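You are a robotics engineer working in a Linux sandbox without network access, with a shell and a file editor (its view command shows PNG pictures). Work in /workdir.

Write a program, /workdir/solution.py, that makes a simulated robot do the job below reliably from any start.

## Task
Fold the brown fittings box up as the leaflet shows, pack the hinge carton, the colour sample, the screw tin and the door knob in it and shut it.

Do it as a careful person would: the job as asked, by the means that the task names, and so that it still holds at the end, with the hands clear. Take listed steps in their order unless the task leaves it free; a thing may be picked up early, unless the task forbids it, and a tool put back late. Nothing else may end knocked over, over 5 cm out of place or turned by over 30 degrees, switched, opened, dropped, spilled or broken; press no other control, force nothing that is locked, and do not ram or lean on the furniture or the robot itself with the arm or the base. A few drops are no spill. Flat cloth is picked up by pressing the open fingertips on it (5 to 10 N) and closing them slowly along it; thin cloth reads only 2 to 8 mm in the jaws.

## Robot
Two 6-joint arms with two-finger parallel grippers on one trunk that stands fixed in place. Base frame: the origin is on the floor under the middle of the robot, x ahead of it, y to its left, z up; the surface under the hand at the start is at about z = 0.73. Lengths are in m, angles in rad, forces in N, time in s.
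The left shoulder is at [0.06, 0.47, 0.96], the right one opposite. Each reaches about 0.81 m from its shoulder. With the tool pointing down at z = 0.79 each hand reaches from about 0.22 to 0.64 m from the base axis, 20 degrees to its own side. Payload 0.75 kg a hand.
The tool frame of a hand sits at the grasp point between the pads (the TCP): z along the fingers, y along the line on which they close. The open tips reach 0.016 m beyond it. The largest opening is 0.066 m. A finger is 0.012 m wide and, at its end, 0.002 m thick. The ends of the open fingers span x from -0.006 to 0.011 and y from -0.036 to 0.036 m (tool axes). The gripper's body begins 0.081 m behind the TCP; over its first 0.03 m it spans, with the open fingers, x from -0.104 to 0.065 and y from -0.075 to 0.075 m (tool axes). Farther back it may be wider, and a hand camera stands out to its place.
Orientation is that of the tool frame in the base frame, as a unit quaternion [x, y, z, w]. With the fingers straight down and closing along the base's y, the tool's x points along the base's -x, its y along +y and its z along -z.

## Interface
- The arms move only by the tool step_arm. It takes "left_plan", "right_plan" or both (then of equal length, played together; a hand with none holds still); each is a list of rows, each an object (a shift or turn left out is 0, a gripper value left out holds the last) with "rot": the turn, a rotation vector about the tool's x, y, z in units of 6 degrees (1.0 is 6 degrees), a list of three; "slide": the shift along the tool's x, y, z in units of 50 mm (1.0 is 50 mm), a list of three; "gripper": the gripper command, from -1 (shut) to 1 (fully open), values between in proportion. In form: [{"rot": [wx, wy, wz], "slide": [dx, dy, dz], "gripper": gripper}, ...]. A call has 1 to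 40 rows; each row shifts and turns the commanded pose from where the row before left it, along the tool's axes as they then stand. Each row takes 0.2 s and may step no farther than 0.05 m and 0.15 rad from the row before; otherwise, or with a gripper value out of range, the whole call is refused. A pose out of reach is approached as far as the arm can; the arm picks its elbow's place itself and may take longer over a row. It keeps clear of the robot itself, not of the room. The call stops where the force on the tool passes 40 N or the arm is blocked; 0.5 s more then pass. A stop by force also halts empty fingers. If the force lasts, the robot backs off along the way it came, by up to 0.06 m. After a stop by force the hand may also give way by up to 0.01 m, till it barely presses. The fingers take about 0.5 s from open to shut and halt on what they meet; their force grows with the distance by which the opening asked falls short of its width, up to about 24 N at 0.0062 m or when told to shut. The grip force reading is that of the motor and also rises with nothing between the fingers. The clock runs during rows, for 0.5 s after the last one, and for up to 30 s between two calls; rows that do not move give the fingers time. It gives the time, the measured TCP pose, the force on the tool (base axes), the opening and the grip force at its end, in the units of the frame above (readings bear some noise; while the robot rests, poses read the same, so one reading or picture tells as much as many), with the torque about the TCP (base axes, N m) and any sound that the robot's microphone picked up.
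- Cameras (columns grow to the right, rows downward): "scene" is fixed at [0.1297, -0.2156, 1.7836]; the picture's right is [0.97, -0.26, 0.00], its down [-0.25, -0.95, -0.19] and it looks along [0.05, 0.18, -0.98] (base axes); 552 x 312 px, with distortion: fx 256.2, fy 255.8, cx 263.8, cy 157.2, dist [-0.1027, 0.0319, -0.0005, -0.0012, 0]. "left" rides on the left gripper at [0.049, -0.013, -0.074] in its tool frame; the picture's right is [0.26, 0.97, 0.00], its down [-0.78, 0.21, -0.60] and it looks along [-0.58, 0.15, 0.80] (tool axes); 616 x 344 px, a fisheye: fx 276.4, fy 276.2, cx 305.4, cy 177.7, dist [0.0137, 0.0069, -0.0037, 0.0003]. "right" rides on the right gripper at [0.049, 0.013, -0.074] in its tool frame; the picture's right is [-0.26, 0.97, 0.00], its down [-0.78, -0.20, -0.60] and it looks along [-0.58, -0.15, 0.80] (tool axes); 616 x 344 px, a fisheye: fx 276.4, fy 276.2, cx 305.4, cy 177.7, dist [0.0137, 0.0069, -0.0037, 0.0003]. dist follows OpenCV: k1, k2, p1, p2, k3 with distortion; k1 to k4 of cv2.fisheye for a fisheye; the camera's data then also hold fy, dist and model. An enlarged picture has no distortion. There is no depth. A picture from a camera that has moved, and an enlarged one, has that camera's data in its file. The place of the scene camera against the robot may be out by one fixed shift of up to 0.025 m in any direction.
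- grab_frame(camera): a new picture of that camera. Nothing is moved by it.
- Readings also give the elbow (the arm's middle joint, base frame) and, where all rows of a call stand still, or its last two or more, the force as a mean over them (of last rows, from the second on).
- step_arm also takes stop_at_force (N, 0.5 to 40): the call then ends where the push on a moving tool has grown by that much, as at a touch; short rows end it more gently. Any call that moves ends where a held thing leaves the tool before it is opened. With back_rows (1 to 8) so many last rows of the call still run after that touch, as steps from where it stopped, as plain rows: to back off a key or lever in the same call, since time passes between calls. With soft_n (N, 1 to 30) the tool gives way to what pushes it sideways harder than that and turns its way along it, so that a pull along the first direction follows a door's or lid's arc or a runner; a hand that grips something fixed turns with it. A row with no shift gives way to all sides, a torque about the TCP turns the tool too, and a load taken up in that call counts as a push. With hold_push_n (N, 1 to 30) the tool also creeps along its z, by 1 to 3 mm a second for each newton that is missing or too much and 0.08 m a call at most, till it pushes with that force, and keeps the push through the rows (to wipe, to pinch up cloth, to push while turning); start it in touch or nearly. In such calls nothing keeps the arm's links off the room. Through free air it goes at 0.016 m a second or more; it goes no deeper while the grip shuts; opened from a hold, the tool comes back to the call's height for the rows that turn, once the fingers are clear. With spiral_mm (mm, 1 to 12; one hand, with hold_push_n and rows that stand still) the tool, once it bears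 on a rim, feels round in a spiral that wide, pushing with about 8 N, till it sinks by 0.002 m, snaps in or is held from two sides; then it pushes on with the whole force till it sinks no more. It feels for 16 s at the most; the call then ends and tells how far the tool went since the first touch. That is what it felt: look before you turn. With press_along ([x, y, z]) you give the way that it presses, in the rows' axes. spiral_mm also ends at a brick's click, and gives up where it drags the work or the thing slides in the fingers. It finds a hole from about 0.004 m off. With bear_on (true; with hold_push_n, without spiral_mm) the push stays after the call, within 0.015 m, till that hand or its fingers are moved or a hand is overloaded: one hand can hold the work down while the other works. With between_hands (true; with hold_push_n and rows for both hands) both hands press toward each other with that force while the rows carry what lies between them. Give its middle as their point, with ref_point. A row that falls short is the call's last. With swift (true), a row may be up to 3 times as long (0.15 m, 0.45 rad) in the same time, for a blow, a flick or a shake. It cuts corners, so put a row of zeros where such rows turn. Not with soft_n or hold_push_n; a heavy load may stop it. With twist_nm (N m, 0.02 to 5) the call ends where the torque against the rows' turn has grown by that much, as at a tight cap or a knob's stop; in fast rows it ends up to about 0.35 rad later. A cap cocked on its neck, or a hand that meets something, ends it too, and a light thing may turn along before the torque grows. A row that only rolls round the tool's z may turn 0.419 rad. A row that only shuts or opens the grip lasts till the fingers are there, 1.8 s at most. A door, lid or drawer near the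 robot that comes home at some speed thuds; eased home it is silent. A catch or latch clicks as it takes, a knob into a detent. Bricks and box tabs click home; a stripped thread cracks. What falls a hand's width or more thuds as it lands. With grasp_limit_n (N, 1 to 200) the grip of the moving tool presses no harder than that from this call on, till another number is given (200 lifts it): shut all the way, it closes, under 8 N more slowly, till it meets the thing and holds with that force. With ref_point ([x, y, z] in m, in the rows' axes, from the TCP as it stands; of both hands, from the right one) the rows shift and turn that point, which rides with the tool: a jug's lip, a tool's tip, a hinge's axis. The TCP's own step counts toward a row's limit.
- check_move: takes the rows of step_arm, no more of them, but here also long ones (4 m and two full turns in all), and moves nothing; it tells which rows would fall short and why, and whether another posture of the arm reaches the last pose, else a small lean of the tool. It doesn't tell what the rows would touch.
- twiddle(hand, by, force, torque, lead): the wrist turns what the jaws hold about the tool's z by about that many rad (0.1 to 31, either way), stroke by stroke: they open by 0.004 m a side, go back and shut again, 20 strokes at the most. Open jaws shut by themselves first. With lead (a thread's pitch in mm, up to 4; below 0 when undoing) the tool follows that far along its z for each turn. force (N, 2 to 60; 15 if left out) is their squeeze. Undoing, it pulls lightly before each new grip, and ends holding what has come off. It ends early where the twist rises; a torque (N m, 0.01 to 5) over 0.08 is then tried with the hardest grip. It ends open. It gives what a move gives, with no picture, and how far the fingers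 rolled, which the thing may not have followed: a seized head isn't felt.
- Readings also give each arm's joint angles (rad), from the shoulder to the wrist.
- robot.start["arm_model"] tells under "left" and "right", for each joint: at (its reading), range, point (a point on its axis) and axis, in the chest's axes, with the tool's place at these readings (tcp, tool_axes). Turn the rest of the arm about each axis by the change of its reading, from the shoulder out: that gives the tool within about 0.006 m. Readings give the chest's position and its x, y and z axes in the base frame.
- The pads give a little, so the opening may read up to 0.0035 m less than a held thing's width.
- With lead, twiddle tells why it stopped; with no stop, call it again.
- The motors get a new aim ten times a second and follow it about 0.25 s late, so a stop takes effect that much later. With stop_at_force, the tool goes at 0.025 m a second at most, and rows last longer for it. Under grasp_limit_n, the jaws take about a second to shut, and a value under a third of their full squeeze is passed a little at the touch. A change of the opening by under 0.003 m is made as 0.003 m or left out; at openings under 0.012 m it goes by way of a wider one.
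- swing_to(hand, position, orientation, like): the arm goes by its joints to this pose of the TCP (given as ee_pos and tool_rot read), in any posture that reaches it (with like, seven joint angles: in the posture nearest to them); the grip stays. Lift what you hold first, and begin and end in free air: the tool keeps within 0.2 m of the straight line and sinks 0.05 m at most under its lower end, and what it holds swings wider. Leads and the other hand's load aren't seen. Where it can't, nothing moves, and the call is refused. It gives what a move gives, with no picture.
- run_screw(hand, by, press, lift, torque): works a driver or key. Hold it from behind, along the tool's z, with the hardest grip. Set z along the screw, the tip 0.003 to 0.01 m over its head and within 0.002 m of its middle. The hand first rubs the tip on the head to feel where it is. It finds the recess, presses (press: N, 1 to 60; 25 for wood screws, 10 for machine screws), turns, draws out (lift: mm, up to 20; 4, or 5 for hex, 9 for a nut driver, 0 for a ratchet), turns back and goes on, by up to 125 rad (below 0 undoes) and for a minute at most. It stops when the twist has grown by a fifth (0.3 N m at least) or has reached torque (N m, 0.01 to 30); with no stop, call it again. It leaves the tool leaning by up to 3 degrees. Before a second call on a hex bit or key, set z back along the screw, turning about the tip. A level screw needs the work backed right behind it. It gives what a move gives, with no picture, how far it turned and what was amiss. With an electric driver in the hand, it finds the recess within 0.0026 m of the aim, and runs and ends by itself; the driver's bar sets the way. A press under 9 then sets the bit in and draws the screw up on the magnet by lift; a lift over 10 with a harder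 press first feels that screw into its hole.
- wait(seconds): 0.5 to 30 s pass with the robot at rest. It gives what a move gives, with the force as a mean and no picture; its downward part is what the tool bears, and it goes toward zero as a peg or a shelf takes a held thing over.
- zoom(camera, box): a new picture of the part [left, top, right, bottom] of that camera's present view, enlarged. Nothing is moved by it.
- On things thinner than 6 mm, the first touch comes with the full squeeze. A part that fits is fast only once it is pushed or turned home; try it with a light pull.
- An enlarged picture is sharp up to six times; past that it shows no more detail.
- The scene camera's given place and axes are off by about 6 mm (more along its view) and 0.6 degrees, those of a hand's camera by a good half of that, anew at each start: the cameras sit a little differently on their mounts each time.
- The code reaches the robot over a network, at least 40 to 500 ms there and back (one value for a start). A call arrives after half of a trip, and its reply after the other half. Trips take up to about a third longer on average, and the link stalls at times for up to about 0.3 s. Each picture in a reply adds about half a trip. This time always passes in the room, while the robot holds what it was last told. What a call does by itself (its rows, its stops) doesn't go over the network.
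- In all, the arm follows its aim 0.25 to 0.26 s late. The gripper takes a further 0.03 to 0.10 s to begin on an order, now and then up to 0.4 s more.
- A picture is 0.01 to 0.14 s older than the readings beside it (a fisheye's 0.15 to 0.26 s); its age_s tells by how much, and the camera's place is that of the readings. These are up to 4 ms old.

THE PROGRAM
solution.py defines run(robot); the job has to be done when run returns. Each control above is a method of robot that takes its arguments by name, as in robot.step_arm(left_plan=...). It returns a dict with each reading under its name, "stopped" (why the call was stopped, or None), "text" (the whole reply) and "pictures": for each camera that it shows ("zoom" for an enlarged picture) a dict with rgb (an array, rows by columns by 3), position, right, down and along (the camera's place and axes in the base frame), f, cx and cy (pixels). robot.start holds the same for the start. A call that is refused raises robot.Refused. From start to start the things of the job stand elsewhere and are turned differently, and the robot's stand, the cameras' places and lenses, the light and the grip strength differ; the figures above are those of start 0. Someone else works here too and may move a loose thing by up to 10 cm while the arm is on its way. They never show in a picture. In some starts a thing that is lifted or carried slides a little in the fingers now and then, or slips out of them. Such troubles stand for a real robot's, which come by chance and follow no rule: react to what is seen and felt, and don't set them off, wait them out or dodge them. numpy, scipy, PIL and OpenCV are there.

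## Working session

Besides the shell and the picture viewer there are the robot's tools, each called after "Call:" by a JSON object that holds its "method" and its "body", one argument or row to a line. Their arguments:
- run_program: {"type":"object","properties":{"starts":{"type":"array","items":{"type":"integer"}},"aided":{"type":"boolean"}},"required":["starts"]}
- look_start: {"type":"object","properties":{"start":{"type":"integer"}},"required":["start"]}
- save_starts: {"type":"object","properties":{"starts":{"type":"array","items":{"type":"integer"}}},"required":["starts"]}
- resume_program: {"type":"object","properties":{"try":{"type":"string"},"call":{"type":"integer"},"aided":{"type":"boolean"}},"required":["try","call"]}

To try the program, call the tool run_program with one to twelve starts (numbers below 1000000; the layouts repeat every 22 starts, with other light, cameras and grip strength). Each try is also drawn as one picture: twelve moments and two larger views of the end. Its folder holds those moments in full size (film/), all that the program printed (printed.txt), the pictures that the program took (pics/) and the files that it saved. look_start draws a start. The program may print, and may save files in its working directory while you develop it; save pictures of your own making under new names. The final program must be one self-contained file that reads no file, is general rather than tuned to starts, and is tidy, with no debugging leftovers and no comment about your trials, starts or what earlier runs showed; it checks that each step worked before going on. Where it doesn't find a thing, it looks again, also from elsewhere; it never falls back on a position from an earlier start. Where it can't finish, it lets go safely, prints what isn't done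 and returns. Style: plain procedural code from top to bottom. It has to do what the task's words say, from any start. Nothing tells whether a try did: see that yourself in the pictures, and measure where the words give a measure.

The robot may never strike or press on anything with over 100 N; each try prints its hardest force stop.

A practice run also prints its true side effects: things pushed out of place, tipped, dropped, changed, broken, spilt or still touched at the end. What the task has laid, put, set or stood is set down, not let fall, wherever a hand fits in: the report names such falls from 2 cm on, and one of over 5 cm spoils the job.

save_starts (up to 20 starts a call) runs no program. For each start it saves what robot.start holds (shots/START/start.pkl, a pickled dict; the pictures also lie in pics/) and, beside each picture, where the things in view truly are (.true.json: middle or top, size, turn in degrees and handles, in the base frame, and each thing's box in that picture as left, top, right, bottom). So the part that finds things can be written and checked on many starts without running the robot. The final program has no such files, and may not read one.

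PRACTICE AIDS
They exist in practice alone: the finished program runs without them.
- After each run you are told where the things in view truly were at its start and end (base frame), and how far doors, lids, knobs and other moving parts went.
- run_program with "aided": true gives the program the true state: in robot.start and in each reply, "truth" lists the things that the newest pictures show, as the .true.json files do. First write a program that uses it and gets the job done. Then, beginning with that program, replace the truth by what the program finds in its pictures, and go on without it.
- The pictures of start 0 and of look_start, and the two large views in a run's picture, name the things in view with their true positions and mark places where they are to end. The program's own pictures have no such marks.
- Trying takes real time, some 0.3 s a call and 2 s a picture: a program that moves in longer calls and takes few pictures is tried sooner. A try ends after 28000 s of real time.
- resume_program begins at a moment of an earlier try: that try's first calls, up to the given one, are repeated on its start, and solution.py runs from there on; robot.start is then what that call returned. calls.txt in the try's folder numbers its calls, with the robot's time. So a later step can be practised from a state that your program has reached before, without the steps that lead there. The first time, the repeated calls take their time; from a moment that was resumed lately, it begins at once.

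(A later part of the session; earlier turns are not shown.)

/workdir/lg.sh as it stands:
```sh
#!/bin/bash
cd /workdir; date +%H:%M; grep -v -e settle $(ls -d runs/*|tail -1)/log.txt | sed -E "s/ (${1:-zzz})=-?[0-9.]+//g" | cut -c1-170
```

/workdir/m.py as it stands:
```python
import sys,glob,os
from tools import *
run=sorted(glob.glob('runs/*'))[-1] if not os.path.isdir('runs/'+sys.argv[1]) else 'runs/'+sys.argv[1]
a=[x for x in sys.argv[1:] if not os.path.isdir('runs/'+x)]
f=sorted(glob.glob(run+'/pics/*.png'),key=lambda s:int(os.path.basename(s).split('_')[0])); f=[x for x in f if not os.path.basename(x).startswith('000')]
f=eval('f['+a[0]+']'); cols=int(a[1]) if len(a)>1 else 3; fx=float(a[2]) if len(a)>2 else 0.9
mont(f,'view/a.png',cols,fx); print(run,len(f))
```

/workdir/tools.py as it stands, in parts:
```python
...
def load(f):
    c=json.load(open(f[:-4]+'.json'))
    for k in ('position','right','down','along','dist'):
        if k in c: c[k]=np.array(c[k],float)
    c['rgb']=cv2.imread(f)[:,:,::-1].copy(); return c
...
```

Call:
{"method": "resume_program", "body": {
  "try": "053_start9",
  "call": 434,
  "aided": true
}}

```text
start 9: the program ran to its end; ended at 944 s after 33 calls; force stops 0; side effects: none; picture: runs/055_start9/film.png
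truly, at the start (base frame, m): brown fittings box middle [0.454, 0.073, 0.731], turned -175.0 degrees; hinge carton middle [0.514, -0.366, 0.741], turned 147.0 degrees; brown fittings box inside top [0.455, 0.072, 0.733], turned -175.0 degrees; colour sample middle [0.332, -0.374, 0.739], turned 44.0 degrees; screw tin middle [0.626, 0.203, 0.74], turned -38.0 degrees; door knob middle [0.569, 0.41, 0.741], turned 113.0 degrees; brown fittings box right front ear middle [0.328, 0.175, 0.731], turned to -0.0 degrees (shut 90.0, open 0.0); brown fittings box front wall middle [0.444, 0.185, 0.731], turned to -0.0 degrees (shut 90.0, open 0.0); brown fittings box wall top middle [0.442, 0.214, 0.731], turned to -0.0 degrees (shut 90.0, open 0.0); brown fittings box inner wall middle [0.439, 0.242, 0.731], turned to -0.0 degrees (shut 90.0, open 0.0); brown fittings box right lid wing middle [0.368, -0.158, 0.731], turned to 0.0 degrees (shut 90.0, open 0.0); brown fittings box right side middle [0.338, 0.063, 0.731], turned to 0.0 degrees (shut 90.0, open 0.0); brown fittings box lid middle [0.474, -0.145, 0.731], turned to 0.0 degrees (shut 90.0, open 0.0); brown fittings box right back ear middle [0.348, -0.048, 0.731], turned to 0.0 degrees (shut 90.0, open 0.0); brown fittings box lid flap middle [0.483, -0.247, 0.731], turned to 0.0 degrees (shut 90.0, open 0.0); brown fittings box back wall middle [0.464, -0.038, 0.731], turned to -0.0 degrees (shut 90.0, open 0.0)
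truly, at the end (base frame, m): brown fittings box inside top [0.388, 0.029, 0.733], turned 180.0 degrees; brown fittings box wall top middle [0.388, 0.115, 0.783], turned to 85.0 degrees (shut 90.0, open 0.0); brown fittings box front wall middle [0.388, 0.118, 0.757], turned to 89.5 degrees (shut 90.0, open 0.0); brown fittings box inner wall middle [0.388, 0.111, 0.758], turned to 94.1 degrees (shut 90.0, open 0.0); brown fittings box lid flap middle [0.388, 0.106, 0.755], turned to 85.1 degrees (shut 90.0, open 0.0); brown fittings box lid middle [0.388, 0.024, 0.779], turned to 94.7 degrees (shut 90.0, open 0.0); brown fittings box right side middle [0.296, 0.032, 0.757], turned to 89.9 degrees (shut 90.0, open 0.0); brown fittings box right lid wing middle [0.3, 0.027, 0.759], turned to 88.0 degrees (shut 90.0, open 0.0); brown fittings box left side middle [0.479, 0.031, 0.757], turned to 89.9 degrees (shut 90.0, open 0.0); brown fittings box back wall middle [0.387, -0.056, 0.757], turned to 87.7 degrees (shut 90.0, open 0.0); concealed hinge middle [0.375, -0.565, 0.752], turned -90.0 degrees; hinge holder middle [0.433, -0.565, 0.742], turned -90.0 degrees; leaflet middle [0.758, -0.109, 0.863], turned -85.0 degrees; concealed hinge middle [0.495, -0.565, 0.752], turned -90.0 degrees
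truly, parts that move: brown fittings box right front ear turns from 90 (shut) to 0 (open) degrees: -0 at the start, -0 to 89.6 on the way, 89.6 at the end; brown fittings box front wall turns from 90 (shut) to 0 (open) degrees: -0 at the start, -0 to 89.5 on the way, 89.5 at the end; brown fittings box wall top turns from 90 (shut) to 0 (open) degrees: -0 at the start, -0 to 85 on the way, 85 at the end; brown fittings box inner wall turns from 90 (shut) to 0 (open) degrees: -0 at the start, -0 to 94.1 on the way, 94.1 at the end; brown fittings box right lid wing turns from 90 (shut) to 0 (open) degrees: 0 at the start, 0 to 88 on the way, 88 at the end; brown fittings box right side turns from 90 (shut) to 0 (open) degrees: 0 at the start, 0 to 89.9 on the way, 89.9 at the end; brown fittings box lid turns from 90 (shut) to 0 (open) degrees: 0 at the start, -0.9 to 94.7 on the way, 94.7 at the end; brown fittings box right back ear turns from 90 (shut) to 0 (open) degrees: 0 at the start, 0 to 90.5 on the way, 89.6 at the end
```

```bash
cd /workdir && ./lg.sh 'lbe|rbe|ls|rs|lfe|rfe|fw|iw|wt' | grep -v -e item -e lifted -e put; python3 m.py -12: 4 0.6
```

```text
01:54
#435  box [0.388, 0.03, 0.731] -177.0 0 llw=84.6 lid=-0.9 lf=61.0 rlw=87.1
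#439 up box [0.388, 0.032, 0.731] -177.0 0 bw=83.9 llw=84.6 lid=4.1 rlw=87.1
#442 68 box [0.388, 0.034, 0.731] -177.0 0 bw=90.5 llw=87.9 lid=53.8 lf=60.8 rlw=87.8
MARK 68 call 442
#446 on box [0.394, 0.025, 0.731] 180.0 0 bw=85.4 llw=87.9 lid=74.9 lf=89.2 rlw=87.9
  w 24.0 f 0.1
#449 pushed box [0.394, 0.025, 0.731] 180.0 0 bw=85.5 llw=87.9 lid=75.0 lf=97.7 rlw=87.9
#452 in box [0.394, 0.024, 0.731] 180.0 0 bw=86.5 llw=88.0 lid=82.5 lf=96.4
#456 left box [0.388, 0.028, 0.731] 180.0 0 bw=87.3 llw=88.0 lid=83.1 lf=92.5
#460 pressed box [0.388, 0.03, 0.731] 180.0 0 bw=88.8 llw=88.0 lid=93.6 lf=86.4
#464 shut box [0.388, 0.031, 0.731] 180.0 0 bw=87.7 llw=88.0 lid=94.7 lf=85.1 rlw=88.0
#467 later box [0.388, 0.031, 0.731] 180.0 0 bw=87.7 llw=88.0 lid=94.7 lf=85.1 rlw=88.0
MARK shut call 467
runs/055_start9 12
```

View /workdir/view/a.png

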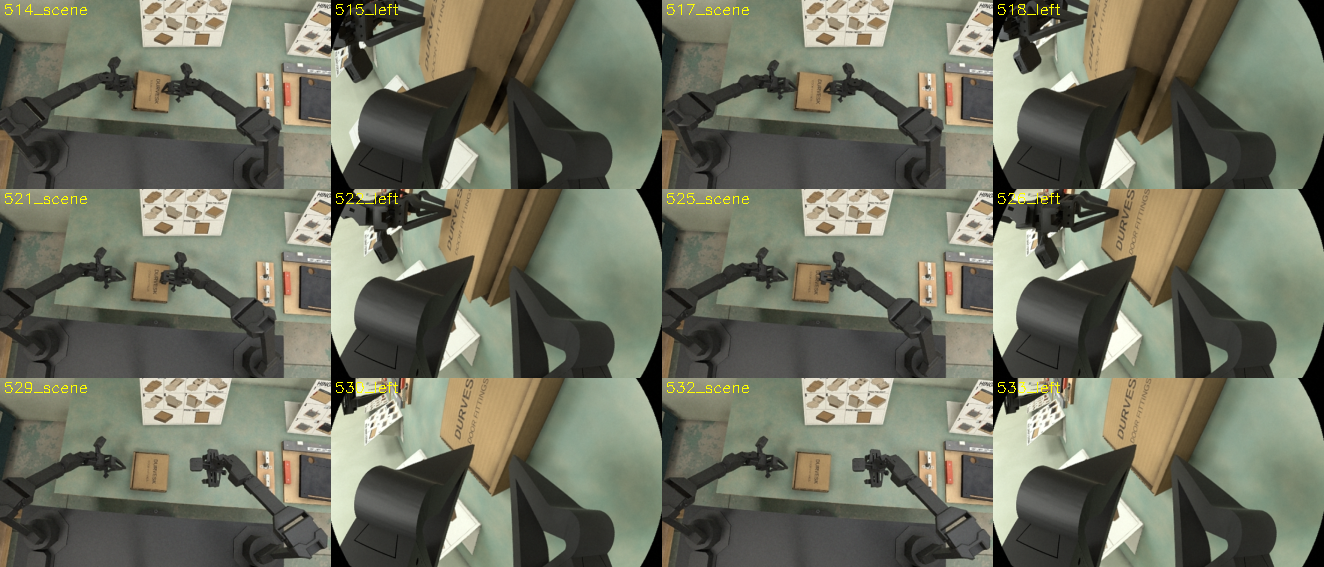

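```bash
cd /workdir && for r in 036 037; do echo "--- $r"; grep -v -e settle runs/${r}_start9/log.txt | sed -E 's/ (lbe|rbe|lfe|rfe)=-?[0-9.]+//g' | cut -c1-120 | head -64; done; for r in 006 008 010 012; do echo "--- $r"; ls runs/${r}_start9 | tr '\n' ' '; done; cat dev/e2.py | cut -c1-220
```

```text
--- 036
   shut w 59.4 f 7.1 [ 7. -5. 24.] d 9.2
   roll w 51.8 f 0.1 [ 4. -5. 23.] d 8.9
   roll w 51.3 f 0.1 [ 4. -6. 14.] d 11.1
#28 left side box [0.383, 0.046, 0.732] 179.0 0
   shut w 61.8 f 6.2 [ 8. -5. 24.] d 9.9
   roll w 53.5 f 0.1 [ 7. -6. 23.] d 10.7
   roll w 52.9 f 0.1 [ 4. -5. 14.] d 12.3
#40 left side box [0.383, 0.054, 0.732] 178.0 0
   shut w 58.9 f 7.9 [ 9. -7. 21.] d 8.5
   roll w 57.2 f 7.5 [ 8. -7. 21.] d 9.1
   roll w 51.8 f 0.0 [ 6. -6. 13.] d 11.6
#52 left side box [0.378, 0.061, 0.732] 176.0 0 ls=9.6
   shut w 58.9 f 5.8 [ 8. -5. 21.] d 8.8
   roll w 57.0 f 8.4 [10. -8. 20.] d 8.7
   roll w 50.2 f 0.0 [ 5. -3. 15.] d 10.0
#65 left side box [0.37, 0.064, 0.732] 177.0 0 ls=30.9
   shut w 52.7 f 5.4 [ 9. -6. 22.] d 9.0
   roll w 48.9 f 6.1 [ 8. -7. 20.] d 9.6
   roll w 44.3 f 0.1 [ 3. -4. 14.] d 12.2
#77 left side box [0.367, 0.07, 0.732] 177.0 0 ls=44.1
   closed w 15.1 f 6.9 [ 6. -4. 22.] d 11.4
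   over w 7.8 f 0.0 [ 5. -4. 20.] d 9.6
#86 left side box [0.363, 0.07, 0.732] 178.0 0 ls=71.5
MARK far call 86
   shut w 54.8 f 0.0 [-0.  1.  1.] d 5.0
   roll w 45.6 f 0.1 [-3.  4.  1.] d 3.6
   roll w 45.6 f 0.0 [-6.  3.  2.] d 13.3
#100 right side box [0.363, 0.07, 0.732] 178.0 0
   shut w 53.7 f 0.2 [ 1. -2.  1.] d -1.8
   roll w 44.8 f 0.0 [-2.  2. -1.] d -6.9
   roll w 44.8 f 0.0 [-5.  5.  1.] d 5.3
#113 right side box [0.363, 0.07, 0.732] 178.0 0
   shut w 54.0 f 0.0 [-0.  1. -0.] d -9.4
   roll w 45.1 f 0.1 [-1. -1. -3.] d -41.5
   roll w 45.1 f 0.1 [-5.  6. -2.] d -35.5
#126 right side box [0.363, 0.07, 0.732] 178.0 0 ls=71.5
   shut w 54.0 f 0.1 [ 1. -2. -1.] d -81.8
   roll w 45.1 f 0.0 [-2.  6. -4.] d -139.5
   roll w 45.1 f 0.1 [-1.  3. -2.] d -157.0
#139 right side box [0.363, 0.07, 0.732] 178.0 0 ls=71.5
   shut w 54.0 f 0.2 [-1. -1.  0.] d -247.2
   roll w 51.0 f 0.2 [-1. -1.  3.] d -253.0
   roll w 45.1 f 0.0 [ 4.  1. -7.] d -386.0
#152 right side box [0.363, 0.07, 0.732] 178.0 0 ls=71.5
   shut w 53.7 f 0.0 [-3. -2.  2.] d -153.7
   roll w 44.8 f 0.0 [ 1. -0. -4.] d -183.3
   roll w 44.8 f 0.1 [ 4. -0. -5.] d -393.4
#165 right side box [0.363, 0.07, 0.732] 178.0 0 ls=71.5
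   shut w 57.0 f 0.0 [-2. -0.  2.] d -281.4
   roll w 48.1 f 0.0 [-3. -2.  1.] d -285.5
   roll w 48.1 f 0.1 [ 4.  1. -5.] d -474.3
#178 right side box [0.363, 0.07, 0.732] 178.0 0 ls=71.5
--- 037
#87  box [0.363, 0.07, 0.732] 178.0 0 ls=71.5
dragged l tip [ 0.1 68.   2.7] err [0.1 8.  0.1] rot [1.  0.2 0.2] F [-9. 11. 21.] w 0.0
dragged r tip [ -12.3 -204.7    3.1] err [-12.3  10.3   0.5] rot [-0.1  0.7  2.1] F [-9. -3. 18.] w 0.0
eased l tip [ 2.8 62.8  2.5] err [ 2.8  2.8 -0.1] rot [ 0.3 -0.3  0.1] F [0. 0. 6.] w 0.0
eased r tip [  -1.4 -213.2    3.7] err [-1.4  1.8  1.1] rot [-0.2  0.3  0.3] F [-3. -3.  2.] w 0.0
#96 dragged box [0.399, 0.041, 0.732] 178.0 0
   shut w 63.2 f 11.5 [-1.  0. 22.] d 11.9
   roll w 55.1 f 0.1 [-1. -2. 17.] d 9.5
   roll w 53.7 f 0.0 [-2.  1. 16.] d 10.2
#110 right side box [0.399, 0.041, 0.732] 178.0 0 rs=2.4
   shut w 63.2 f 12.3 [-2.  1. 20.] d 11.3
   roll w 58.3 f 7.5 [-3. -0. 19.] d 7.7
   roll w 54.0 f 0.1 [-4.  2. 16.] d 7.9
#123 right side box [0.402, 0.041, 0.731] 178.0 0 fw=0.7 rs=14.3
   shut w 61.0 f 12.5 [-1.  0. 22.] d 9.7
   roll w 56.4 f 7.3 [-3.  1. 19.] d 8.1
   roll w 53.2 f 0.1 [-4.  1. 16.] d 8.4
#134 right side box [0.407, 0.043, 0.732] 179.0 0 rs=34.9
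   shut w 47.3 f 5.7 [ 1. -1. 16.] d 8.5
   roll w 40.2 f 1.1 [-1. -2. 17.] d 7.1
   roll w 38.6 f 0.0 [-4. -0. 17.] d 8.4
#145 right side box [0.414, 0.043, 0.732] 180.0 0 rs=50.0
   closed w 13.2 f 2.1 [-5.  4. 24.] d 6.1
   over w 8.1 f 0.0 [-7.  6. 23.] d 8.2
#154 right side box [0.416, 0.043, 0.732] 179.0 0 rs=69.7
MARK sides call 154
hold r tip [   1.4 -104.9    8.6] err [1.4 0.1 1.4] rot [-0.2 -0.9  0.8] F [ 3.  3. 18.] w 0.0
#159 held box [0.417, 0.044, 0.731] 179.0 0 ls=70.8 rs=69.7
   ear w 1.9
ear l tip [65.1 56.3 32.4] err [-2.3 -0.3 -0.6] rot [ 0.  -0.2 -1.2] F [-6.  5.  0.] w 1.9
#165 turned box [0.417, 0.044, 0.732] 179.0 0 ls=90.5
#168 ear box [0.417, 0.044, 0.731] 179.0 0 ls=71.7 rs=69.7
   ear w 1.9
LIMIT left [ 0.9031  0.6579  1.5647  0.      0.919  -3.0923]
--- 006
calls.txt film film.png pics printed.txt servo.pkl solution.py --- 008
calls.txt film film.png log.txt pics printed.txt solution.py --- 010
calls.txt film film.png log.txt pics printed.txt solution.py --- 012
calls.txt film film.png log.txt pics printed.txt solution.py def run(robot):
    begin(robot); rng=np.random.default_rng(2); log=[]
    print([ (fk(h,joints(h))[0]-read(h)[0],angle(fk(h,joints(h))[1],read(h)[1])) for h in HANDS])
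    def rand(h):
        s=SIDE[h]
        while True:
            tilt=rng.uniform(5,65); head=rng.uniform(-100,-10)*s; roll=rng.uniform(-120,120)
            d=np.array([np.cos(np.radians(head)),np.sin(np.radians(head)),0])
            zt=d*np.sin(np.radians(tilt))+np.array([0,0,-np.cos(np.radians(tilt))])
            R=turn(zt,roll)@frame(zt,-d); p=np.array([rng.uniform(0.28,0.5),s*rng.uniform(0.1,0.35),rng.uniform(0.85,0.95)])
            q=ik(h,p,R,np.array([.5,.4,1.5,0,1,0]))
            if q[2]>0.6 and q[4]>0.4 and abs(q[3])<1.5 and abs(q[5])<2.2: return q
    qc={h:joints(h) for h in HANDS}
    for k in range(14):
        tg={h:rand(h) for h in HANDS}
        for j in range(7):
            if j: tg={h:qc[h]+rng.normal(0,1,6)*[.03,.03,.04,.06,.06,.06]*(0.25 if j>4 else 1) for h in HANDS}
            n=int(max(np.abs(tg[h]-qc[h]).max() for h in HANDS)/0.05)+2
            go({h:[fk(h,qc[h]+(tg[h]-qc[h])*i/n) for i in range(1,n+1)] for h in HANDS},v=0.045,w=0.14)
            r=S['last']; log.append((dict(tg),r)); qc=tg
            if j==3: r=robot.wait(seconds=2); log.append((dict(tg),r))
    pickle.dump(log,open('servo.pkl','wb'))
```

```bash
cd /workdir && for f in e3 e4 e5; do echo "--- $f"; cut -c1-230 dev/$f.py; done; for r in 008 009 010 011 012; do echo "--- $r"; cut -c1-150 runs/${r}_start9/log.txt | grep -v settle | head -22; done
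```

```text
--- e3
def run(robot):
    begin(robot,OFF9); b=things(robot.start)['box']; set_box(b['centre'],b['yaw'])
    F,H='left','right'
    RH=ori(lean(10,40),(0,-1,0)); RF=ori(lean(10,-8),(0,1,0)); f=finger(RF,(-1,0,0))
    go({H:[at((-50,-20,100),RH),at((-50,-20,18),RH)],F:[at((-147,50,100),RF,f),at((-147,50,15),RF,f)]},grip={H:0})
    go({H:[at((-50,-20,9),RH)]},v=0.004); rep('hold',H)
    go({},press={H:(0,0,-15)},still=2); rep('hold',H)
    b=look('held',('left',))['box']; set_box(b['centre'],b['yaw'])
    go({F:[at((-147,50,2.5),RF,f)]},v=0.003); rep('down',F,f)
    go({F:[at((-143,50,3.5),RF,f)]},v=0.002,press={F:(8,0,-3)},still=3); rep('side',F,f)
    arc=lambda a,r=50:(-91.5-r*np.cos(np.radians(a)),50,3.5+r*np.sin(np.radians(a)))
    go({F:[at(arc(a),RF,f) for a in range(4,41,4)]},v=0.004); rep('up',F,f); look('up',('left',))
    go({F:[at(np.add(arc(40),(-30,0,5)),RF,f)]},press={F:(0,0,0)},v=0.005); rep('back',F,f); look('back',('left',))
    S['last']=robot.wait(seconds=10); look('end',('left','right'))
--- e4
def run(robot):
    begin(robot,OFF9); b=things(robot.start)['box']; set_box(b['centre'],b['yaw']); data=[]
    go({},grip={'left':0,'right':0},still=3)
    def chk(h,p,R):
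        p0,R0=S['cmd'][h]
        r=robot.check_move(**{h+'_plan':[{'slide':list(R0.T@(p-p0)/0.05),'rot':list(Rot.from_matrix(R0.T@R).as_rotvec()/np.radians(6))}]}); return r['text']
    log(chk('left',*at((-170,200,5),ori(lean(10,-15),(0,1,0)))))
    for name,R in (('x+y',frame((0,0,-1),(0,1,0))),('x-x',frame((0,0,-1),(-1,0,0))),('lean45',frame((1,0,-1),(0,1,0)))):
        for z in (0.746,0.78,0.81,0.84):
            lo,hi=0.1,0.4
            for i in range(7):
                m=(lo+hi)/2
                if 'every row' in chk('left',np.array([m,0.05,z]),R): hi=m
                else: lo=m
            log(name,z,round(hi,3),chk('left',np.array([lo,0.05,z]),R)[:110])
    for h,p,R in (('left',(-60,240,0),ori(lean(0,5),(0,1,0))),('right',(10,-370,0),ori(lean(0,0),(0,-1,0))),('left',(40,230,0),ori(lean(0,-10),(-1,0,0)))):
        p=np.array(p,float)
        go({h:[at(p+[0,0,100],R),at(p+[0,0,15],R)]}); rep('above',h)
        go({h:[at(p+[0,0,8],R)]},v=0.003); rep('above',h)
        for z in (5,3,1,-1,-3):
            go({h:[at(p+[0,0,z],R)]},v=0.003,still=2); rep('z %d'%z,h)
        for d in ((4,0,-3),(0,0,-3),(-4,0,-3),(0,0,-3),(0,4,-3),(0,0,-3),(0,-4,-3),(0,0,-3),(0,0,-1),(0,0,1),(0,0,3),(0,0,5),(0,0,8)):
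            r=go({h:[at(p+d,R)]},v=0.003,still=2); rep(str(d),h)
            data.append((h,ik(h,*S['cmd'][h],joints(h)),joints(h),r))
        go({h:[at(p+[0,0,150],R)]})
    pickle.dump(data,open('stiff.pkl','wb'))
--- e5
def run(robot):
    begin(robot,OFF9); b=things(robot.start)['box']; set_box(b['centre'],b['yaw'])
    F,H='left','right'
    RH=ori(lean(10,40),(0,-1,0)); R0=ori(lean(0,-8),(0,1,0)); V=60
    roll=lambda a: turn(S['A'][:,1],a*np.sign(np.linalg.det(S['A'])))@R0
    fi=lambda w: finger(R0,(1,0,0),w)+[0.006,0,0]
    fo=lambda w: finger(R0,(-1,0,0),w)+[0.006,0,0]
    R=roll(-2.3)
    go({H:[at((0,-70,100),RH),at((0,-70,18),RH)],F:[at((-81,V,100),R,fi(0.066)),at((-81,V,15),R,fi(0.066))]},grip={H:0})
    go({H:[at((0,-70,9),RH)],F:[at((-81,V,5),R,fi(0.066))]},v=0.004); rep('hold',H); rep('in',F,fi(0.066))
    go({},press={H:(0,0,-10)},still=2); rep('hold',H)
    go({F:[at((-81,V,3),R,fi(0.066))]},press={F:(0,0,-7)},still=2,v=0.002); rep('in',F,fi(0.066)); rep('out',F,fo(0.066))
    go({F:[at((-81,V,3),R,fi(0.061))]},grip={F:0.054},still=3,grasp_limit_n=14); w=S['last'][F+'_grip_width']; rep('in',F,fi(w)); rep('out',F,fo(w))
    look('pinch',('left',))
    for a in (40,):
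        go({F:[at((-81,V,3),roll(b),fi(w)) for b in range(5,a+1,5)]},w=0.13); w=S['last'][F+'_grip_width']; rep('in %d'%a,F,fi(w)); rep('out',F,fo(w)); look('roll',('left',))
    go({F:[at((-81,V,12),roll(40),fi(w))]},press={F:(0,0,0)},grip={F:0.066},still=3); look('open',('left',))
    go({F:[at((-81,V,80),roll(40),fi(w))]},v=0.01); look('up',('left','right'))
    S['last']=robot.wait(seconds=10); look('end',('left','right'))
--- 008
above l tip [-170.8  201.3   36.7] err [-0.8  1.3 21.7] rot [ 0.1 -0.2  0.1] F [-0.1  0.7  2. ] w 0.0
above l tip [-170.5  201.4   35.1] err [-0.5  1.4 27.1] rot [ 0.1 -0.2  0.3] F [0.5 0.8 2.9] w 0.0
z 5 l tip [-170.2  199.8   33. ] err [-0.2 -0.2 28. ] rot [-0.3 -0.3 -0.1] F [-0.7  0.6  1.3] w 0.0
z 3 l tip [-171.8  201.    29.6] err [-1.8  1.  26.6] rot [-0.   0.3 -0.1] F [-1.6  1.3  2.3] w 0.0
LIMIT left [ 0.7687  0.3217  2.5503  2.3272  0.0556 -3.0591]
--- 009
left hand would fall short: row 1 (row 1: the arm can't take that pose from this posture; short by 0.009 m and 0.052 rad; no clear posture reaches the
x+y 0.746 0.25 left hand would fall short: row 1 (row 1: the arm would meet the robot's body; short by 0.004 m and 0.017 rad;
x+y 0.78 0.198 left hand would fall short: row 1 (row 1: the arm would meet the robot's body; short by 0.005 m and 0.035 rad;
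x+y 0.81 0.189 left hand would fall short: row 1 (row 1: the arm would meet the robot's body; short by 0.004 m and 0.017 rad;
x+y 0.84 0.175 left hand would fall short: row 1 (row 1: the arm would meet the robot's body; short by 0.005 m and 0.035 rad;
x-x 0.746 0.236 left hand would fall short: row 1 (row 1: the arm would meet the robot's body; short by 0.006 m and 0.0 rad; n
x-x 0.78 0.201 left hand would fall short: row 1 (row 1: the arm would meet the robot's body; short by 0.004 m and 0.0 rad; n
x-x 0.81 0.189 left hand would fall short: row 1 (row 1: the arm would meet the robot's body; short by 0.004 m and 0.0 rad; n
x-x 0.84 0.182 left hand would fall short: row 1 (row 1: the arm would meet the robot's body; short by 0.005 m and 0.0 rad; n
lean45 0.746 0.311 left hand would fall short: row 1 (row 1: the arm would meet the robot's body; short by 0.004 m and 0.017 rad;
lean45 0.78 0.297 left hand would fall short: row 1 (row 1: the arm would meet the robot's body; short by 0.004 m and 0.035 rad;
lean45 0.81 0.297 left hand would fall short: row 1 (row 1: the arm would meet the robot's body; short by 0.004 m and 0.035 rad;
lean45 0.84 0.163 left hand would fall short: row 1 (row 1: the arm would meet the robot's body; short by 0.004 m and 0.017 rad;
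above l tip [-61.7 239.9  15.2] err [-1.7 -0.1  0.2] rot [-0.4  0.1 -0.2] F [ 0.4 -0.7  2.2] w 0.0
above l tip [-63.6 241.6   5.6] err [-3.6  1.6 -2.4] rot [-0.   0.4  0.1] F [-1.2  1.9  2.1] w 0.0
z 5 l tip [-63.4 242.3   2.7] err [-3.4  2.3 -2.3] rot [0.2 0.5 0.3] F [-3.6  2.1  2.1] w 0.0
z 3 l tip [-63.3 242.5   1. ] err [-3.3  2.5 -2. ] rot [0.2 0.5 0.2] F [-2.   2.2  2.1] w 0.0
z 1 l tip [-63.5 242.6   0.1] err [-3.5  2.6 -0.9] rot [0.3 0.6 0.2] F [-6.3  3.9  8.2] w 0.0
z -1 l tip [-63.5 242.6   0.1] err [-3.5  2.6  1.1] rot [0.3 0.6 0.2] F [-10.5   5.7  15.4] w 0.0
z -3 l tip [-63.4 242.6  -0.3] err [-3.4  2.6  2.7] rot [0.3 0.7 0.2] F [-11.5   6.3  19.7] w 0.0
(4, 0, -3) l tip [-63.2 242.4  -0.1] err [-7.2  2.4  2.9] rot [ 0.7  1.1 -0.4] F [-16.9   9.2  24.6] w 0.0
(0, 0, -3) l tip [-62.9 242.7   0.1] err [-2.9  2.7  3.1] rot [ 0.5  0.6 -0.4] F [-4.1  2.   8.6] w 0.0
--- 010
above r tip [-20.7 -70.5  11.1] err [-0.7 -0.5 -3.9] rot [-0.3 -0.  -0.1] F [-1.2 -1.5  2.3] w 0.0
above l tip [-151.1   52.6   12.7] err [ 0.9  2.6 -2.3] rot [ 0.5 -0.  -0.2] F [ 0.6 -0.7  2.2] w 0.0659
hold r tip [-19.  -68.9   7.1] err [1.  1.1 3.1] rot [ 0.2 -0.2  0.1] F [-4.3 -6.  10. ] w 0.0
hold r tip [-18.5 -68.4   7.6] err [1.5 1.6 3.6] rot [-0.5 -1.2  1.2] F [-5.1 -4.3 29.1] w 0.0
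down 5 l tip [-150.4   52.4    3.1] err [ 1.6  2.4 -1.9] rot [ 0.4 -0.2 -0.2] F [ 0.3 -1.2  1.7] w 0.0659
down 1 l tip [-151.7   53.1    1.5] err [0.3 3.1 0.5] rot [ 0.5 -0.1 -0.3] F [-2.2  4.2 11.2] w 0.0659
#6 down box [0.456, 0.076, 0.731] -175.0 0 {}
in -145 l tip [-151.5   53.     1.1] err [-6.5  3.   1.1] rot [ 1.3  0.1 -1.5] F [-10.6  13.1  15.8] w 0.0659
in -140 l tip [-151.8   53.     0.8] err [-11.8   3.    0.8] rot [ 1.5  0.2 -2.4] F [-13.4  14.5  21. ] w 0.0659
in -136 l tip [-151.1   52.8    0.8] err [-15.1   2.8   0.8] rot [ 1.7  0.4 -2.7] F [-15.7  16.6  21.3] w 0.0659
#10 in box [0.456, 0.076, 0.731] -175.0 0 {}
up 6 l tip [-139.5   51.3    2.9] err [-3.2  1.3 -2.4] rot [0.8 0.3 0. ] F [-2.9  1.3 -3.1] w 0.0659
#12 up box [0.457, 0.076, 0.731] -175.0 0 {'rs': 1.0}
up 12 l tip [-132.8   53.3    8.5] err [ 2.7  3.3 -2.2] rot [ 0.6  0.2 -0.1] F [-0.4 -0.1 -4.2] w 0.0659
#14 up box [0.457, 0.076, 0.731] -175.0 0 {'rs': 1.0}
up 20 l tip [-132.4   52.9   14.9] err [ 1.4  2.9 -2.5] rot [ 0.6  0.1 -0.1] F [-0.5  0.2 -4.3] w 0.0659
#16 up box [0.457, 0.076, 0.731] -175.0 0 {'rs': 1.0}
up 30 l tip [-129.5   52.    24.4] err [ 1.   2.  -1.1] rot [ 0.5  0.1 -0.2] F [-0.4  1.4 -4.6] w 0.0659
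#18 up box [0.457, 0.076, 0.731] -175.0 0 {'rs': 1.0}
up 40 l tip [-125.1   52.1   30.4] err [ 0.9  2.1 -2.4] rot [ 0.6  0.1 -0.2] F [-0.3  0.3 -3.7] w 0.0659
#20 up box [0.457, 0.076, 0.731] -175.0 0 {'rs': 1.0}
up 50 l tip [-120.1   52.2   37.2] err [ 0.3  2.2 -1.8] rot [ 0.6  0.1 -0.2] F [ 0.  -0.6 -3.4] w 0.0659
--- 011
hold r tip [-21.  -69.8   6.9] err [-1.   0.2 -2.1] rot [-0.3  0.1  0.1] F [-5.  -6.4  7.5] w 0.0
hold r tip [-19.9 -69.9   7.4] err [ 0.1  0.1 -1.6] rot [-0.1 -0.1  0.3] F [-3.  -4.2 22.7] w 0.0
#4 held box [0.455, 0.075, 0.731] -175.0 0 {}
down l tip [-145.7   52.     1.2] err [ 1.3  2.  -1.3] rot [ 0.3 -0.1 -0.1] F [-0.1 -1.   7.6] w 0.0659
side l tip [-145.4   52.     1.2] err [ 1.6  2.  -1.3] rot [ 0.4 -0.3 -0.2] F [-4.2 -0.2 11.5] w 0.0659
in 3.0 l tip [-143.1   51.2    1.4] err [-0.1  1.2 -1.6] rot [ 0.6 -0.1 -0.5] F [-7.7  5.7  7.2] w 0.0659
in 3.5 l tip [-141.7   51.9    1.2] err [ 1.3  1.9 -2.3] rot [ 0.7 -0.1 -0.3] F [-6.5  4.7  3.6] w 0.0659
in 4.0 l tip [-141.    52.6    1.1] err [ 2.   2.6 -2.9] rot [ 0.8 -0.1 -0. ] F [-5.2  2.4 -0.7] w 0.0659
in 4.5 l tip [-139.7   53.2    1.5] err [ 3.3  3.2 -3. ] rot [0.8 0.  0.3] F [-4.5 -0.1 -2.9] w 0.0659
in 5.0 l tip [-139.8   53.2    1.5] err [ 3.2  3.2 -3.5] rot [ 0.8 -0.  -0.2] F [-1.6 -3.2 -4. ] w 0.0659
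in 6.0 l tip [-139.3   53.5    1.9] err [ 3.7  3.5 -4.1] rot [ 0.8 -0.  -0.2] F [-1.5 -2.1 -4.3] w 0.0659
#13 in box [0.458, 0.075, 0.731] -176.0 0 {'rs': 1.0}
up 12 l tip [-137.8   54.     5.7] err [ 1.6  4.  -4.9] rot [1.1 0.2 0. ] F [-3.7 -0.5 -5.5] w 0.0659
#15 up box [0.459, 0.076, 0.732] -176.0 0 {'rs': 3.7}
up 20 l tip [-137.6   54.6   11.5] err [-0.   4.6 -6. ] rot [1.2 0.1 0.1] F [-2.4 -1.5 -6.4] w 0.0659
#17 up box [0.459, 0.075, 0.734] -176.0 2 {'bw': 1.9, 'lbe': 1.8, 'rbe': 1.5, 'rs': 5.6}
up 30 l tip [-123.7   58.8   21.5] err [10.2  8.8 -4. ] rot [ 0.9 -0.3  1.1] F [-0.1  1.  -3.8] w 0.0659
#19 up box [0.46, 0.076, 0.731] -176.0 0 {'lbe': 1.1, 'rbe': 1.2}
up 40 l tip [-119.9   58.3   28.4] err [ 9.2  8.3 -4.4] rot [ 0.8 -0.4  0.9] F [-1.1 -0.1 -4.1] w 0.0659
#21 up box [0.46, 0.076, 0.731] -176.0 0 {'lbe': 1.1, 'rbe': 1.2}
up 50 l tip [-112.5   57.7   35.3] err [10.5  7.7 -3.8] rot [ 0.8 -0.4  0.9] F [-0.5  0.7 -4. ] w 0.0659
#23 up box [0.46, 0.076, 0.731] -176.0 0 {'lbe': 1.1, 'rbe': 1.1}
--- 012
hold r tip [-48.6 -20.3   8. ] err [ 1.4 -0.3 -1. ] rot [-0.4 -0.2 -0. ] F [-4.1 -4.1  6. ] w 0.0
hold r tip [-47.6 -20.8   8.2] err [ 2.4 -0.8 -0.8] rot [-0.3 -0.3  0. ] F [-3.5 -6.8 26.9] w 0.0
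#4 held box [0.456, 0.075, 0.731] -175.0 0 {}
down l tip [-146.2   52.8    1.6] err [ 0.8  2.8 -0.9] rot [ 0.3 -0.2 -0.1] F [-0.9  1.1  9.3] w 0.0659
side l tip [-142.3   52.8    1.8] err [ 0.7  2.8 -1.7] rot [ 0.7 -0.1 -0.6] F [-11.6   6.7   7.6] w 0.0659
up l tip [-127.    61.1   25.3] err [  2.8  11.1 -10.3] rot [ 2.3 -0.4 -3.1] F [ -5.3   1.4 -10. ] w 0.0659
#8 up box [0.459, 0.074, 0.731] -176.0 0 {}
back l tip [-157.6   51.9   37.6] err [ 2.2  1.9 -3.1] rot [ 0.4 -0.4  0.2] F [ 3.4 -5.1 -2.3] w 0.0659
#10 back box [0.459, 0.074, 0.731] -176.0 0 {}
#12 end box [0.459, 0.074, 0.731] -176.0 0 {}
```

```bash
cd /workdir && cat dev/vis0.py tools.py dev/an2.py dev/an3.py dev/e1.py | cut -c1-260; python3 -c "
import pickle
s=pickle.load(open('shots/9/start.pkl','rb'))
print([k for k in s])
for k,c in s['pictures'].items(): print(k,{a:(b if a!='rgb' else b.shape) for a,b in c.items()})
"
```

```text
import numpy as np, cv2
from scipy.spatial.transform import Rotation as Rot
from tools import project
HALF=np.array([(0,-193.5),(34,-193.5),(35,-196.5),(65,-196.5),(66,-193.5),(86,-193.5),(89,-144.4),(89,-138.5),(94.5,-138.5),(94.5,-143.5),(130.5,-143.5),(140.5,-125),(140.5,-83.3),(142.5,-83.3),(142.5,83.3),(140.5,83.3),(140.5,122),(130.5,140.5),(94.5,140.5),(
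OUT=np.vstack([HALF[:-1],(HALF*[-1,1])[::-1][:-1]])
def samples(step=0.004):
    P,N=[],[]
    for a,b in zip(OUT,np.roll(OUT,-1,0)):
        L=np.linalg.norm(b-a)
        if L<0.012: continue
        n=max(1,int((L-0.006)/step)); d=(b-a)/L
        for t in np.linspace(0.003,L-0.003,n+1): P.append(a+d*t); N.append([d[1],-d[0]])
    return np.c_[np.array(P),np.full(len(P),0.0026)],np.c_[np.array(N),np.zeros(len(P))]
SP,SN=samples()
def chroma(rgb):
    f=cv2.GaussianBlur(rgb.astype(np.float32),(0,0),0.7)
    return (f[...,0]-f[...,1])/(f[...,0]+f[...,1]+10), f.mean(2)
def camR(c):
    R=np.column_stack([c['right'],c['down'],c['along']]); U,_,V=np.linalg.svd(R); return U@V
def with_pose(c,p,R):
    c=dict(c); c['position']=p; c['right'],c['down'],c['along']=R.T; return c
def fit(c,o,Rb,ranges=(30,20,12,8,5,3,3,3),prior=1.0):
    ch,lum=chroma(c['rgb']); H,W=ch.shape
    P=SP@Rb.T+o; N=SN@Rb.T; p0,R0=c['position'].copy(),camR(c); x=np.zeros(6)
    cam=lambda x: with_pose(c,p0+x[:3],Rot.from_rotvec(x[3:]).as_matrix()@R0)
    dark=np.percentile(lum,75)*0.55
    for rg in ranges:
        cc=cam(x); 
        Pz=P.copy(); Pz[:,2]-=0.0026*(((cc['position']-P)*N).sum(1)>0)
        uv=project(cc,Pz); T=np.cross([0,0,1],N); t=project(cc,Pz+0.001*T)-uv; n=np.c_[t[:,1],-t[:,0]]; n/=np.linalg.norm(n,axis=1)[:,None]
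        n*=np.sign(((project(cc,Pz+0.001*N)-uv)*n).sum(1))[:,None]
        s=np.arange(-rg-3,rg+3.01,0.5); Q=(uv[:,None]+s[None,:,None]*n[:,None]).astype(np.float32)
        pr=cv2.remap(ch,Q[...,0],Q[...,1],cv2.INTER_LINEAR); pl=cv2.remap(lum,Q[...,0],Q[...,1],cv2.INTER_LINEAR,borderValue=0)
        g=pr[:,:-8]-pr[:,8:]; ok=(cv2.erode(pl,np.ones((1,13)))[:,4:-4]>dark); g=g*ok; sm=s[4:-4]
        i=np.clip(g.argmax(1),1,len(sm)-2); k=np.arange(len(i)); gm=g[k,i]
        den=g[k,i-1]-2*gm+g[k,i+1]; off=sm[i]+np.clip(0.25*(g[k,i-1]-g[k,i+1])/np.minimum(den,-1e-6),-0.5,0.5)
        good=(gm>0.045)&(((Pz-cc['position'])@cc['along'])>0.02)
        tgt=uv+off[:,None]*n
        for it in range(4):
            f=lambda x:((project(cam(x),Pz[good])-tgt[good])*n[good]).sum(1)
            r=f(x); J=np.column_stack([(f(x+e*1e-5)-r)/1e-5 for e in np.eye(6)])
            sc=max(0.5,rg/5); w=1/(1+(r/sc)**2)/sc**2
            Pr=np.diag([1/0.02**2]*3+[1/0.08**2]*3)*prior
            A=J.T@(J*w[:,None])+Pr; x=x-np.linalg.solve(A,J.T@(w*r)+Pr@x)
    r=f(x); return cam(x),x,dict(n=int((abs(r)<1).sum()),tot=int(good.sum()),rms=float(np.sqrt(np.mean(np.minimum(r**2,1)))),cov=np.linalg.inv(A),res=r,good=good,tgt=tgt)
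def draw(c,o,Rb,fx=1.5):
    im=cv2.resize(c['rgb'][:,:,::-1],None,fx=fx,fy=fx)
    for u,v in project(c,SP@Rb.T+o): cv2.circle(im,(int((u+.5)*fx),int((v+.5)*fx)),1,(0,0,255),-1)
    return im
import cv2, json, numpy as np
def load(f):
    c=json.load(open(f[:-4]+'.json'))
    for k in ('position','right','down','along','dist'):
        if k in c: c[k]=np.array(c[k],float)
    c['rgb']=cv2.imread(f)[:,:,::-1].copy(); return c
def project(c,P):
    d=np.asarray(P,float)-c['position']; x,y,z=d@c['right'],d@c['down'],d@c['along']
    if c.get('model')=='fisheye':
        r=np.hypot(x,y)+1e-12; t=np.arctan2(r,z); k=c['dist']
        td=t*(1+k[0]*t**2+k[1]*t**4+k[2]*t**6+k[3]*t**8); a,b=x*td/r,y*td/r
    else:
        a,b=x/z,y/z
        if 'dist' in c:
            k1,k2,p1,p2,k3=c['dist']; r2=a*a+b*b; s=1+k1*r2+k2*r2**2+k3*r2**3
            a,b=a*s+2*p1*a*b+p2*(r2+2*a*a), b*s+p1*(r2+2*b*b)+2*p2*a*b
    return np.stack([c['cx']+c['f']*a,c['cy']+c.get('fy',c['f'])*b],-1)
def rect(c,o,ex,ey,xr,yr,s=0.0005,grid=0.01):
    xs=np.arange(xr[0],xr[1],s); ys=np.arange(yr[0],yr[1],s); X,Y=np.meshgrid(xs,ys)
    uv=project(c,np.array(o)+X[...,None]*np.array(ex)+Y[...,None]*np.array(ey)).astype(np.float32)
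    im=cv2.remap(c['rgb'],uv[...,0],uv[...,1],cv2.INTER_CUBIC)[:,:,::-1].copy()
    if grid:
        o2=im.copy()
        for x in np.arange(np.ceil(xr[0]/grid),xr[1]/grid):
            u=int(round((x*grid-xr[0])/s)); cv2.line(o2,(u,0),(u,len(ys)),(255,255,0) if x%5==0 else (255,255,255),1)
            if x%2==0: cv2.putText(im,str(int(round(x*grid*1000))),(u-10,12),0,0.4,(0,255,255),1)
        for y in np.arange(np.ceil(yr[0]/grid),yr[1]/grid):
            v=int(round((y*grid-yr[0])/s)); cv2.line(o2,(0,v),(len(xs),v),(255,255,0) if y%5==0 else (255,255,255),1)
            if y%2==0: cv2.putText(im,str(int(round(y*grid*1000))),(0,v+4),0,0.4,(0,255,255),1)
        im=cv2.addWeighted(im,0.75,o2,0.25,0)
    return im
def mont(files,out,cols=2,fx=1.0):
    ims=[]
    for f in files:
        im=cv2.resize(cv2.imread(f),(int(552*fx),int(315*fx)),interpolation=cv2.INTER_AREA if fx<1 else cv2.INTER_CUBIC)
        cv2.putText(im,f.split('/')[-1][:-4],(3,14),0,0.5,(0,255,255),1); ims.append(im)
    while len(ims)%cols: ims.append(ims[0]*0)
    cv2.imwrite(out,np.vstack([np.hstack(ims[i:i+cols]) for i in range(0,len(ims),cols)]))
import sys,pickle,numpy as np
from scipy.spatial.transform import Rotation as Rot
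np.set_printoptions(precision=2,suppress=True,linewidth=200)
IDX=[0,1,3,4,5,6]
def chain(m,q):
    R=np.eye(3); t=np.array([0,0,0.96]); ax=[];pt=[]
    for i in IDX:
        a=np.array(m['axis'][i]); a/=np.linalg.norm(a); p=np.array(m['point'][i]); ax.append(R@a); pt.append(R@p+t)
        Q=Rot.from_rotvec(a*(q[i]-m['at'][i])).as_matrix(); t=t+R@(p-Q@p); R=R@Q
    return np.array(ax),np.array(pt),R@m['tcp']+t,R@np.array(m['tool_axes']).T
for run in ('005_start9','005_start17'):
    am,out=pickle.load(open(f'dev/{run}.pkl','rb'))
    for h in ('left','right'):
      for mode in ('off','off+sag','off+sag+lash'):
        A=[];b=[];fk=[]
        for hh,r,tcp,Rt,n,rms in out:
            if hh!=h or n<80: continue
            ax,pt,p,R=chain(am[h],r[h+'_joint angles']); pr=np.array(r[h+'_ee_pos']); Rr=Rot.from_quat(r[h+'_tool_rot']).as_matrix()
            fk.append(p-pr)
            J=np.vstack([np.cross(ax,pr-pt).T,ax.T])
            M=np.block([[Rr,np.zeros((3,3))],[np.zeros((3,3)),Rr]])
            ms=[(1,0.8,(pt[1]+pt[2])/2),(2,0.6,(pt[2]+pt[4])/2),(4,0.3,pt[4]+Rr[:,2]*0.04),(5,0.45,pr-Rr[:,2]*0.095-Rr[:,0]*0.012)]
            tau=np.array([sum(ax[j]@np.cross(c-pt[j],[0,0,-9.8*m]) for k,m,c in ms if k>=j) for j in range(6)])
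            G=np.array([[1,0,0,0,0,0],[0,1,0,0,0,0],[-(pr[1]-0.0),pr[0]-0.45,0,0,0,1]]).T
            cols=[J,M,G]
            if 'sag' in mode: cols.append((J*tau)[:,1:])
            if 'lash' in mode: cols.append((J*np.tanh(tau/0.02))[:,3:])
            A.append(np.hstack(cols)); b.append(np.r_[tcp-pr,Rot.from_matrix(Rt@Rr.T).as_rotvec()])
        w=np.array([1,1,1,.2,.2,.2])/0.0005
        AA=np.vstack([a*w[:,None] for a in A]); bb=np.concatenate([x*w for x in b])
        sig=np.array([0.02]*6+[0.004]*3+[0.008]*3+[0.0005,0.0005,0.005]+[0.02]*8)[:AA.shape[1]]
        x=np.linalg.solve(AA.T@AA+np.diag(1/sig**2),AA.T@bb); res=np.array([y-a@x for a,y in zip(A,b)])
        print(run,h,mode,len(A),'res mm',res[:,:3].std(0)*1000,'deg',np.degrees(res[:,3:].std(0)))
        print('    off',np.degrees(x[:6]),'mount',x[6:9]*1000,np.degrees(x[9:12]),'sag',np.degrees(x[15:]))
      print('fk-read',np.mean(fk,0)*1000,np.std(fk,0)*1000)
import sys,pickle,numpy as np
from scipy.spatial.transform import Rotation as Rot
from scipy.optimize import least_squares
np.set_printoptions(precision=1,suppress=True,linewidth=200)
exec(open('dev/an2.py').read().split("for run in")[0]); np.set_printoptions(precision=1)
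for run,h in (('005_start17','left'),('005_start9','right')):
    am,out=pickle.load(open(f'dev/{run}.pkl','rb'))
    D=[(np.array(r[h+'_joint angles']),tcp,Rt,n,rms) for hh,r,tcp,Rt,n,rms in out if hh==h]
    def res(x):
        o=[]
        for q,tcp,Rt,n,rms in D:
            qq=q.copy(); qq[IDX]+=x[:6]; ax,pt,p,R=chain(am[h],qq)
            G=Rot.from_rotvec([0,0,x[14]]).as_matrix(); c=np.array([.45,0,0]); p=G@(p-c)+c+[x[12],x[13],0]; R=G@R
            o.append(np.r_[(tcp-p-R@x[6:9])*1000,np.degrees(Rot.from_matrix(Rt@(R@Rot.from_rotvec(x[9:12]).as_matrix()).T).as_rotvec())])
        return np.array(o)
    s=least_squares(lambda x:np.r_[(res(x)*[1,1,1,4,4,4]).ravel(),x[12:]/[.0005,.0005,.005]],np.zeros(15),loss='soft_l1')
    print(np.degrees(s.x[:6]),s.x[6:9]*1000,np.degrees(s.x[9:12]))
    for d,r in zip(D,res(s.x)): print(d[0][IDX],d[3],round(d[4],2),r)
def run(robot):
    begin(robot); rng=np.random.default_rng(1); log=[]
    T=things(robot.start); b=T['box']; c=np.array(b['centre'])
    D=np.diag([-1.,1,-1]); park={'left':(np.array([0.3,0.5,1.0]),D),'right':(np.array([0.3,-0.5,1.0]),D)}
    go({h:[park[h]] for h in HANDS})
    z=zoom_at([c[0],0,0.73],0.36); log.append(('scene',z['pictures']['zoom'],S['last'],b))
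    for h,s in (('left',1),('right',-1)):
        for k in range(22):
            tilt=rng.uniform(5,60); head=rng.uniform(-100,-20)*s; roll=rng.uniform(-100,100)
            d=np.array([np.cos(np.radians(head)),np.sin(np.radians(head)),0])
            zt=d*np.sin(np.radians(tilt))+np.array([0,0,-np.cos(np.radians(tilt))])
            R=turn(zt,roll+180*s*0.5)@frame(zt,-d)
            R=turn(zt,roll)@frame(zt,[0,0,1]) if k%2 else turn(zt,roll)@frame(zt,-d)
            aim=np.array([c[0]+rng.uniform(-0.05,0.03),s*rng.uniform(-0.05,0.15),0.73])
            p=aim-zt*rng.uniform(0.14,0.2)/max(-zt[2],0.7)
            try: r=robot.swing_to(hand=h,position=list(p),orientation=list(Rot.from_matrix(R).as_quat()))
            except robot.Refused as e: print('refused',e); continue
            S['last']=r; S['cmd'][h]=(p,R); S['last']=robot.wait(seconds=0.5); rep(k,h)
            g=robot.grab_frame(camera=h); log.append((h,g['pictures'][h],S['last'],b))
        r=robot.swing_to(hand=h,position=list(park[h][0]),orientation=[0,1,0,0])
    pickle.dump((robot.start['arm_model'],log),open('calib.pkl','wb'))
['stopped', 'text', 'time_s', 'left_ee_pos', 'left_tool_rot', 'left_wrist_force', 'left_torque', 'left_grip_width', 'left_grasp_force', 'left_joint angles', 'left_elbow', 'right_ee_pos', 'right_tool_rot', 'right_wrist_force', 'right_torque', 'right_grip_width', 'right_grasp_force', 'right_joint angles', 'right_elbow', 'chest position', 'chest axes', 'pictures', 'arm_model']
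scene {'position': array([ 0.1606, -0.0224,  1.8078]), 'right': array([ 0.073 , -0.9973,  0.    ]), 'down': array([-0.9784, -0.0716, -0.1941]), 'along': array([ 0.1936,  0.0142, -0.981 ]), 'f': 358.9, 'cx': 263.8, 'cy': 157.2, 'fy': 358.3, 'dist': array([-0.1027,  0.0319, -0.0005, -0.0012,  0.    ]), 'model': 'radial', 'age_s': 0.084, 'rgb': (312, 552, 3)}
right {'position': array([ 0.3363, -0.1445,  1.0539]), 'right': array([ 0.2511,  0.9679, -0.0144]), 'down': array([ 0.7837, -0.1946,  0.59  ]), 'along': array([ 0.5682, -0.1594, -0.8074]), 'f': 276.4, 'cx': 305.4, 'cy': 177.7, 'fy': 276.2, 'dist': array([ 0.0137,  0.0069, -0.0037,  0.0003]), 'model': 'fisheye', 'age_s': 0.218, 'rgb': (344, 616, 3)}
left {'position': array([0.3279, 0.167 , 1.0332]), 'right': array([-0.2532,  0.9673,  0.0141]), 'down': array([0.7846, 0.1968, 0.588 ]), 'along': array([ 0.5659,  0.16  , -0.8088]), 'f': 276.4, 'cx': 305.4, 'cy': 177.7, 'fy': 276.2, 'dist': array([ 0.0137,  0.0069, -0.0037,  0.0003]), 'model': 'fisheye', 'age_s': 0.217, 'rgb': (344, 616, 3)}
```

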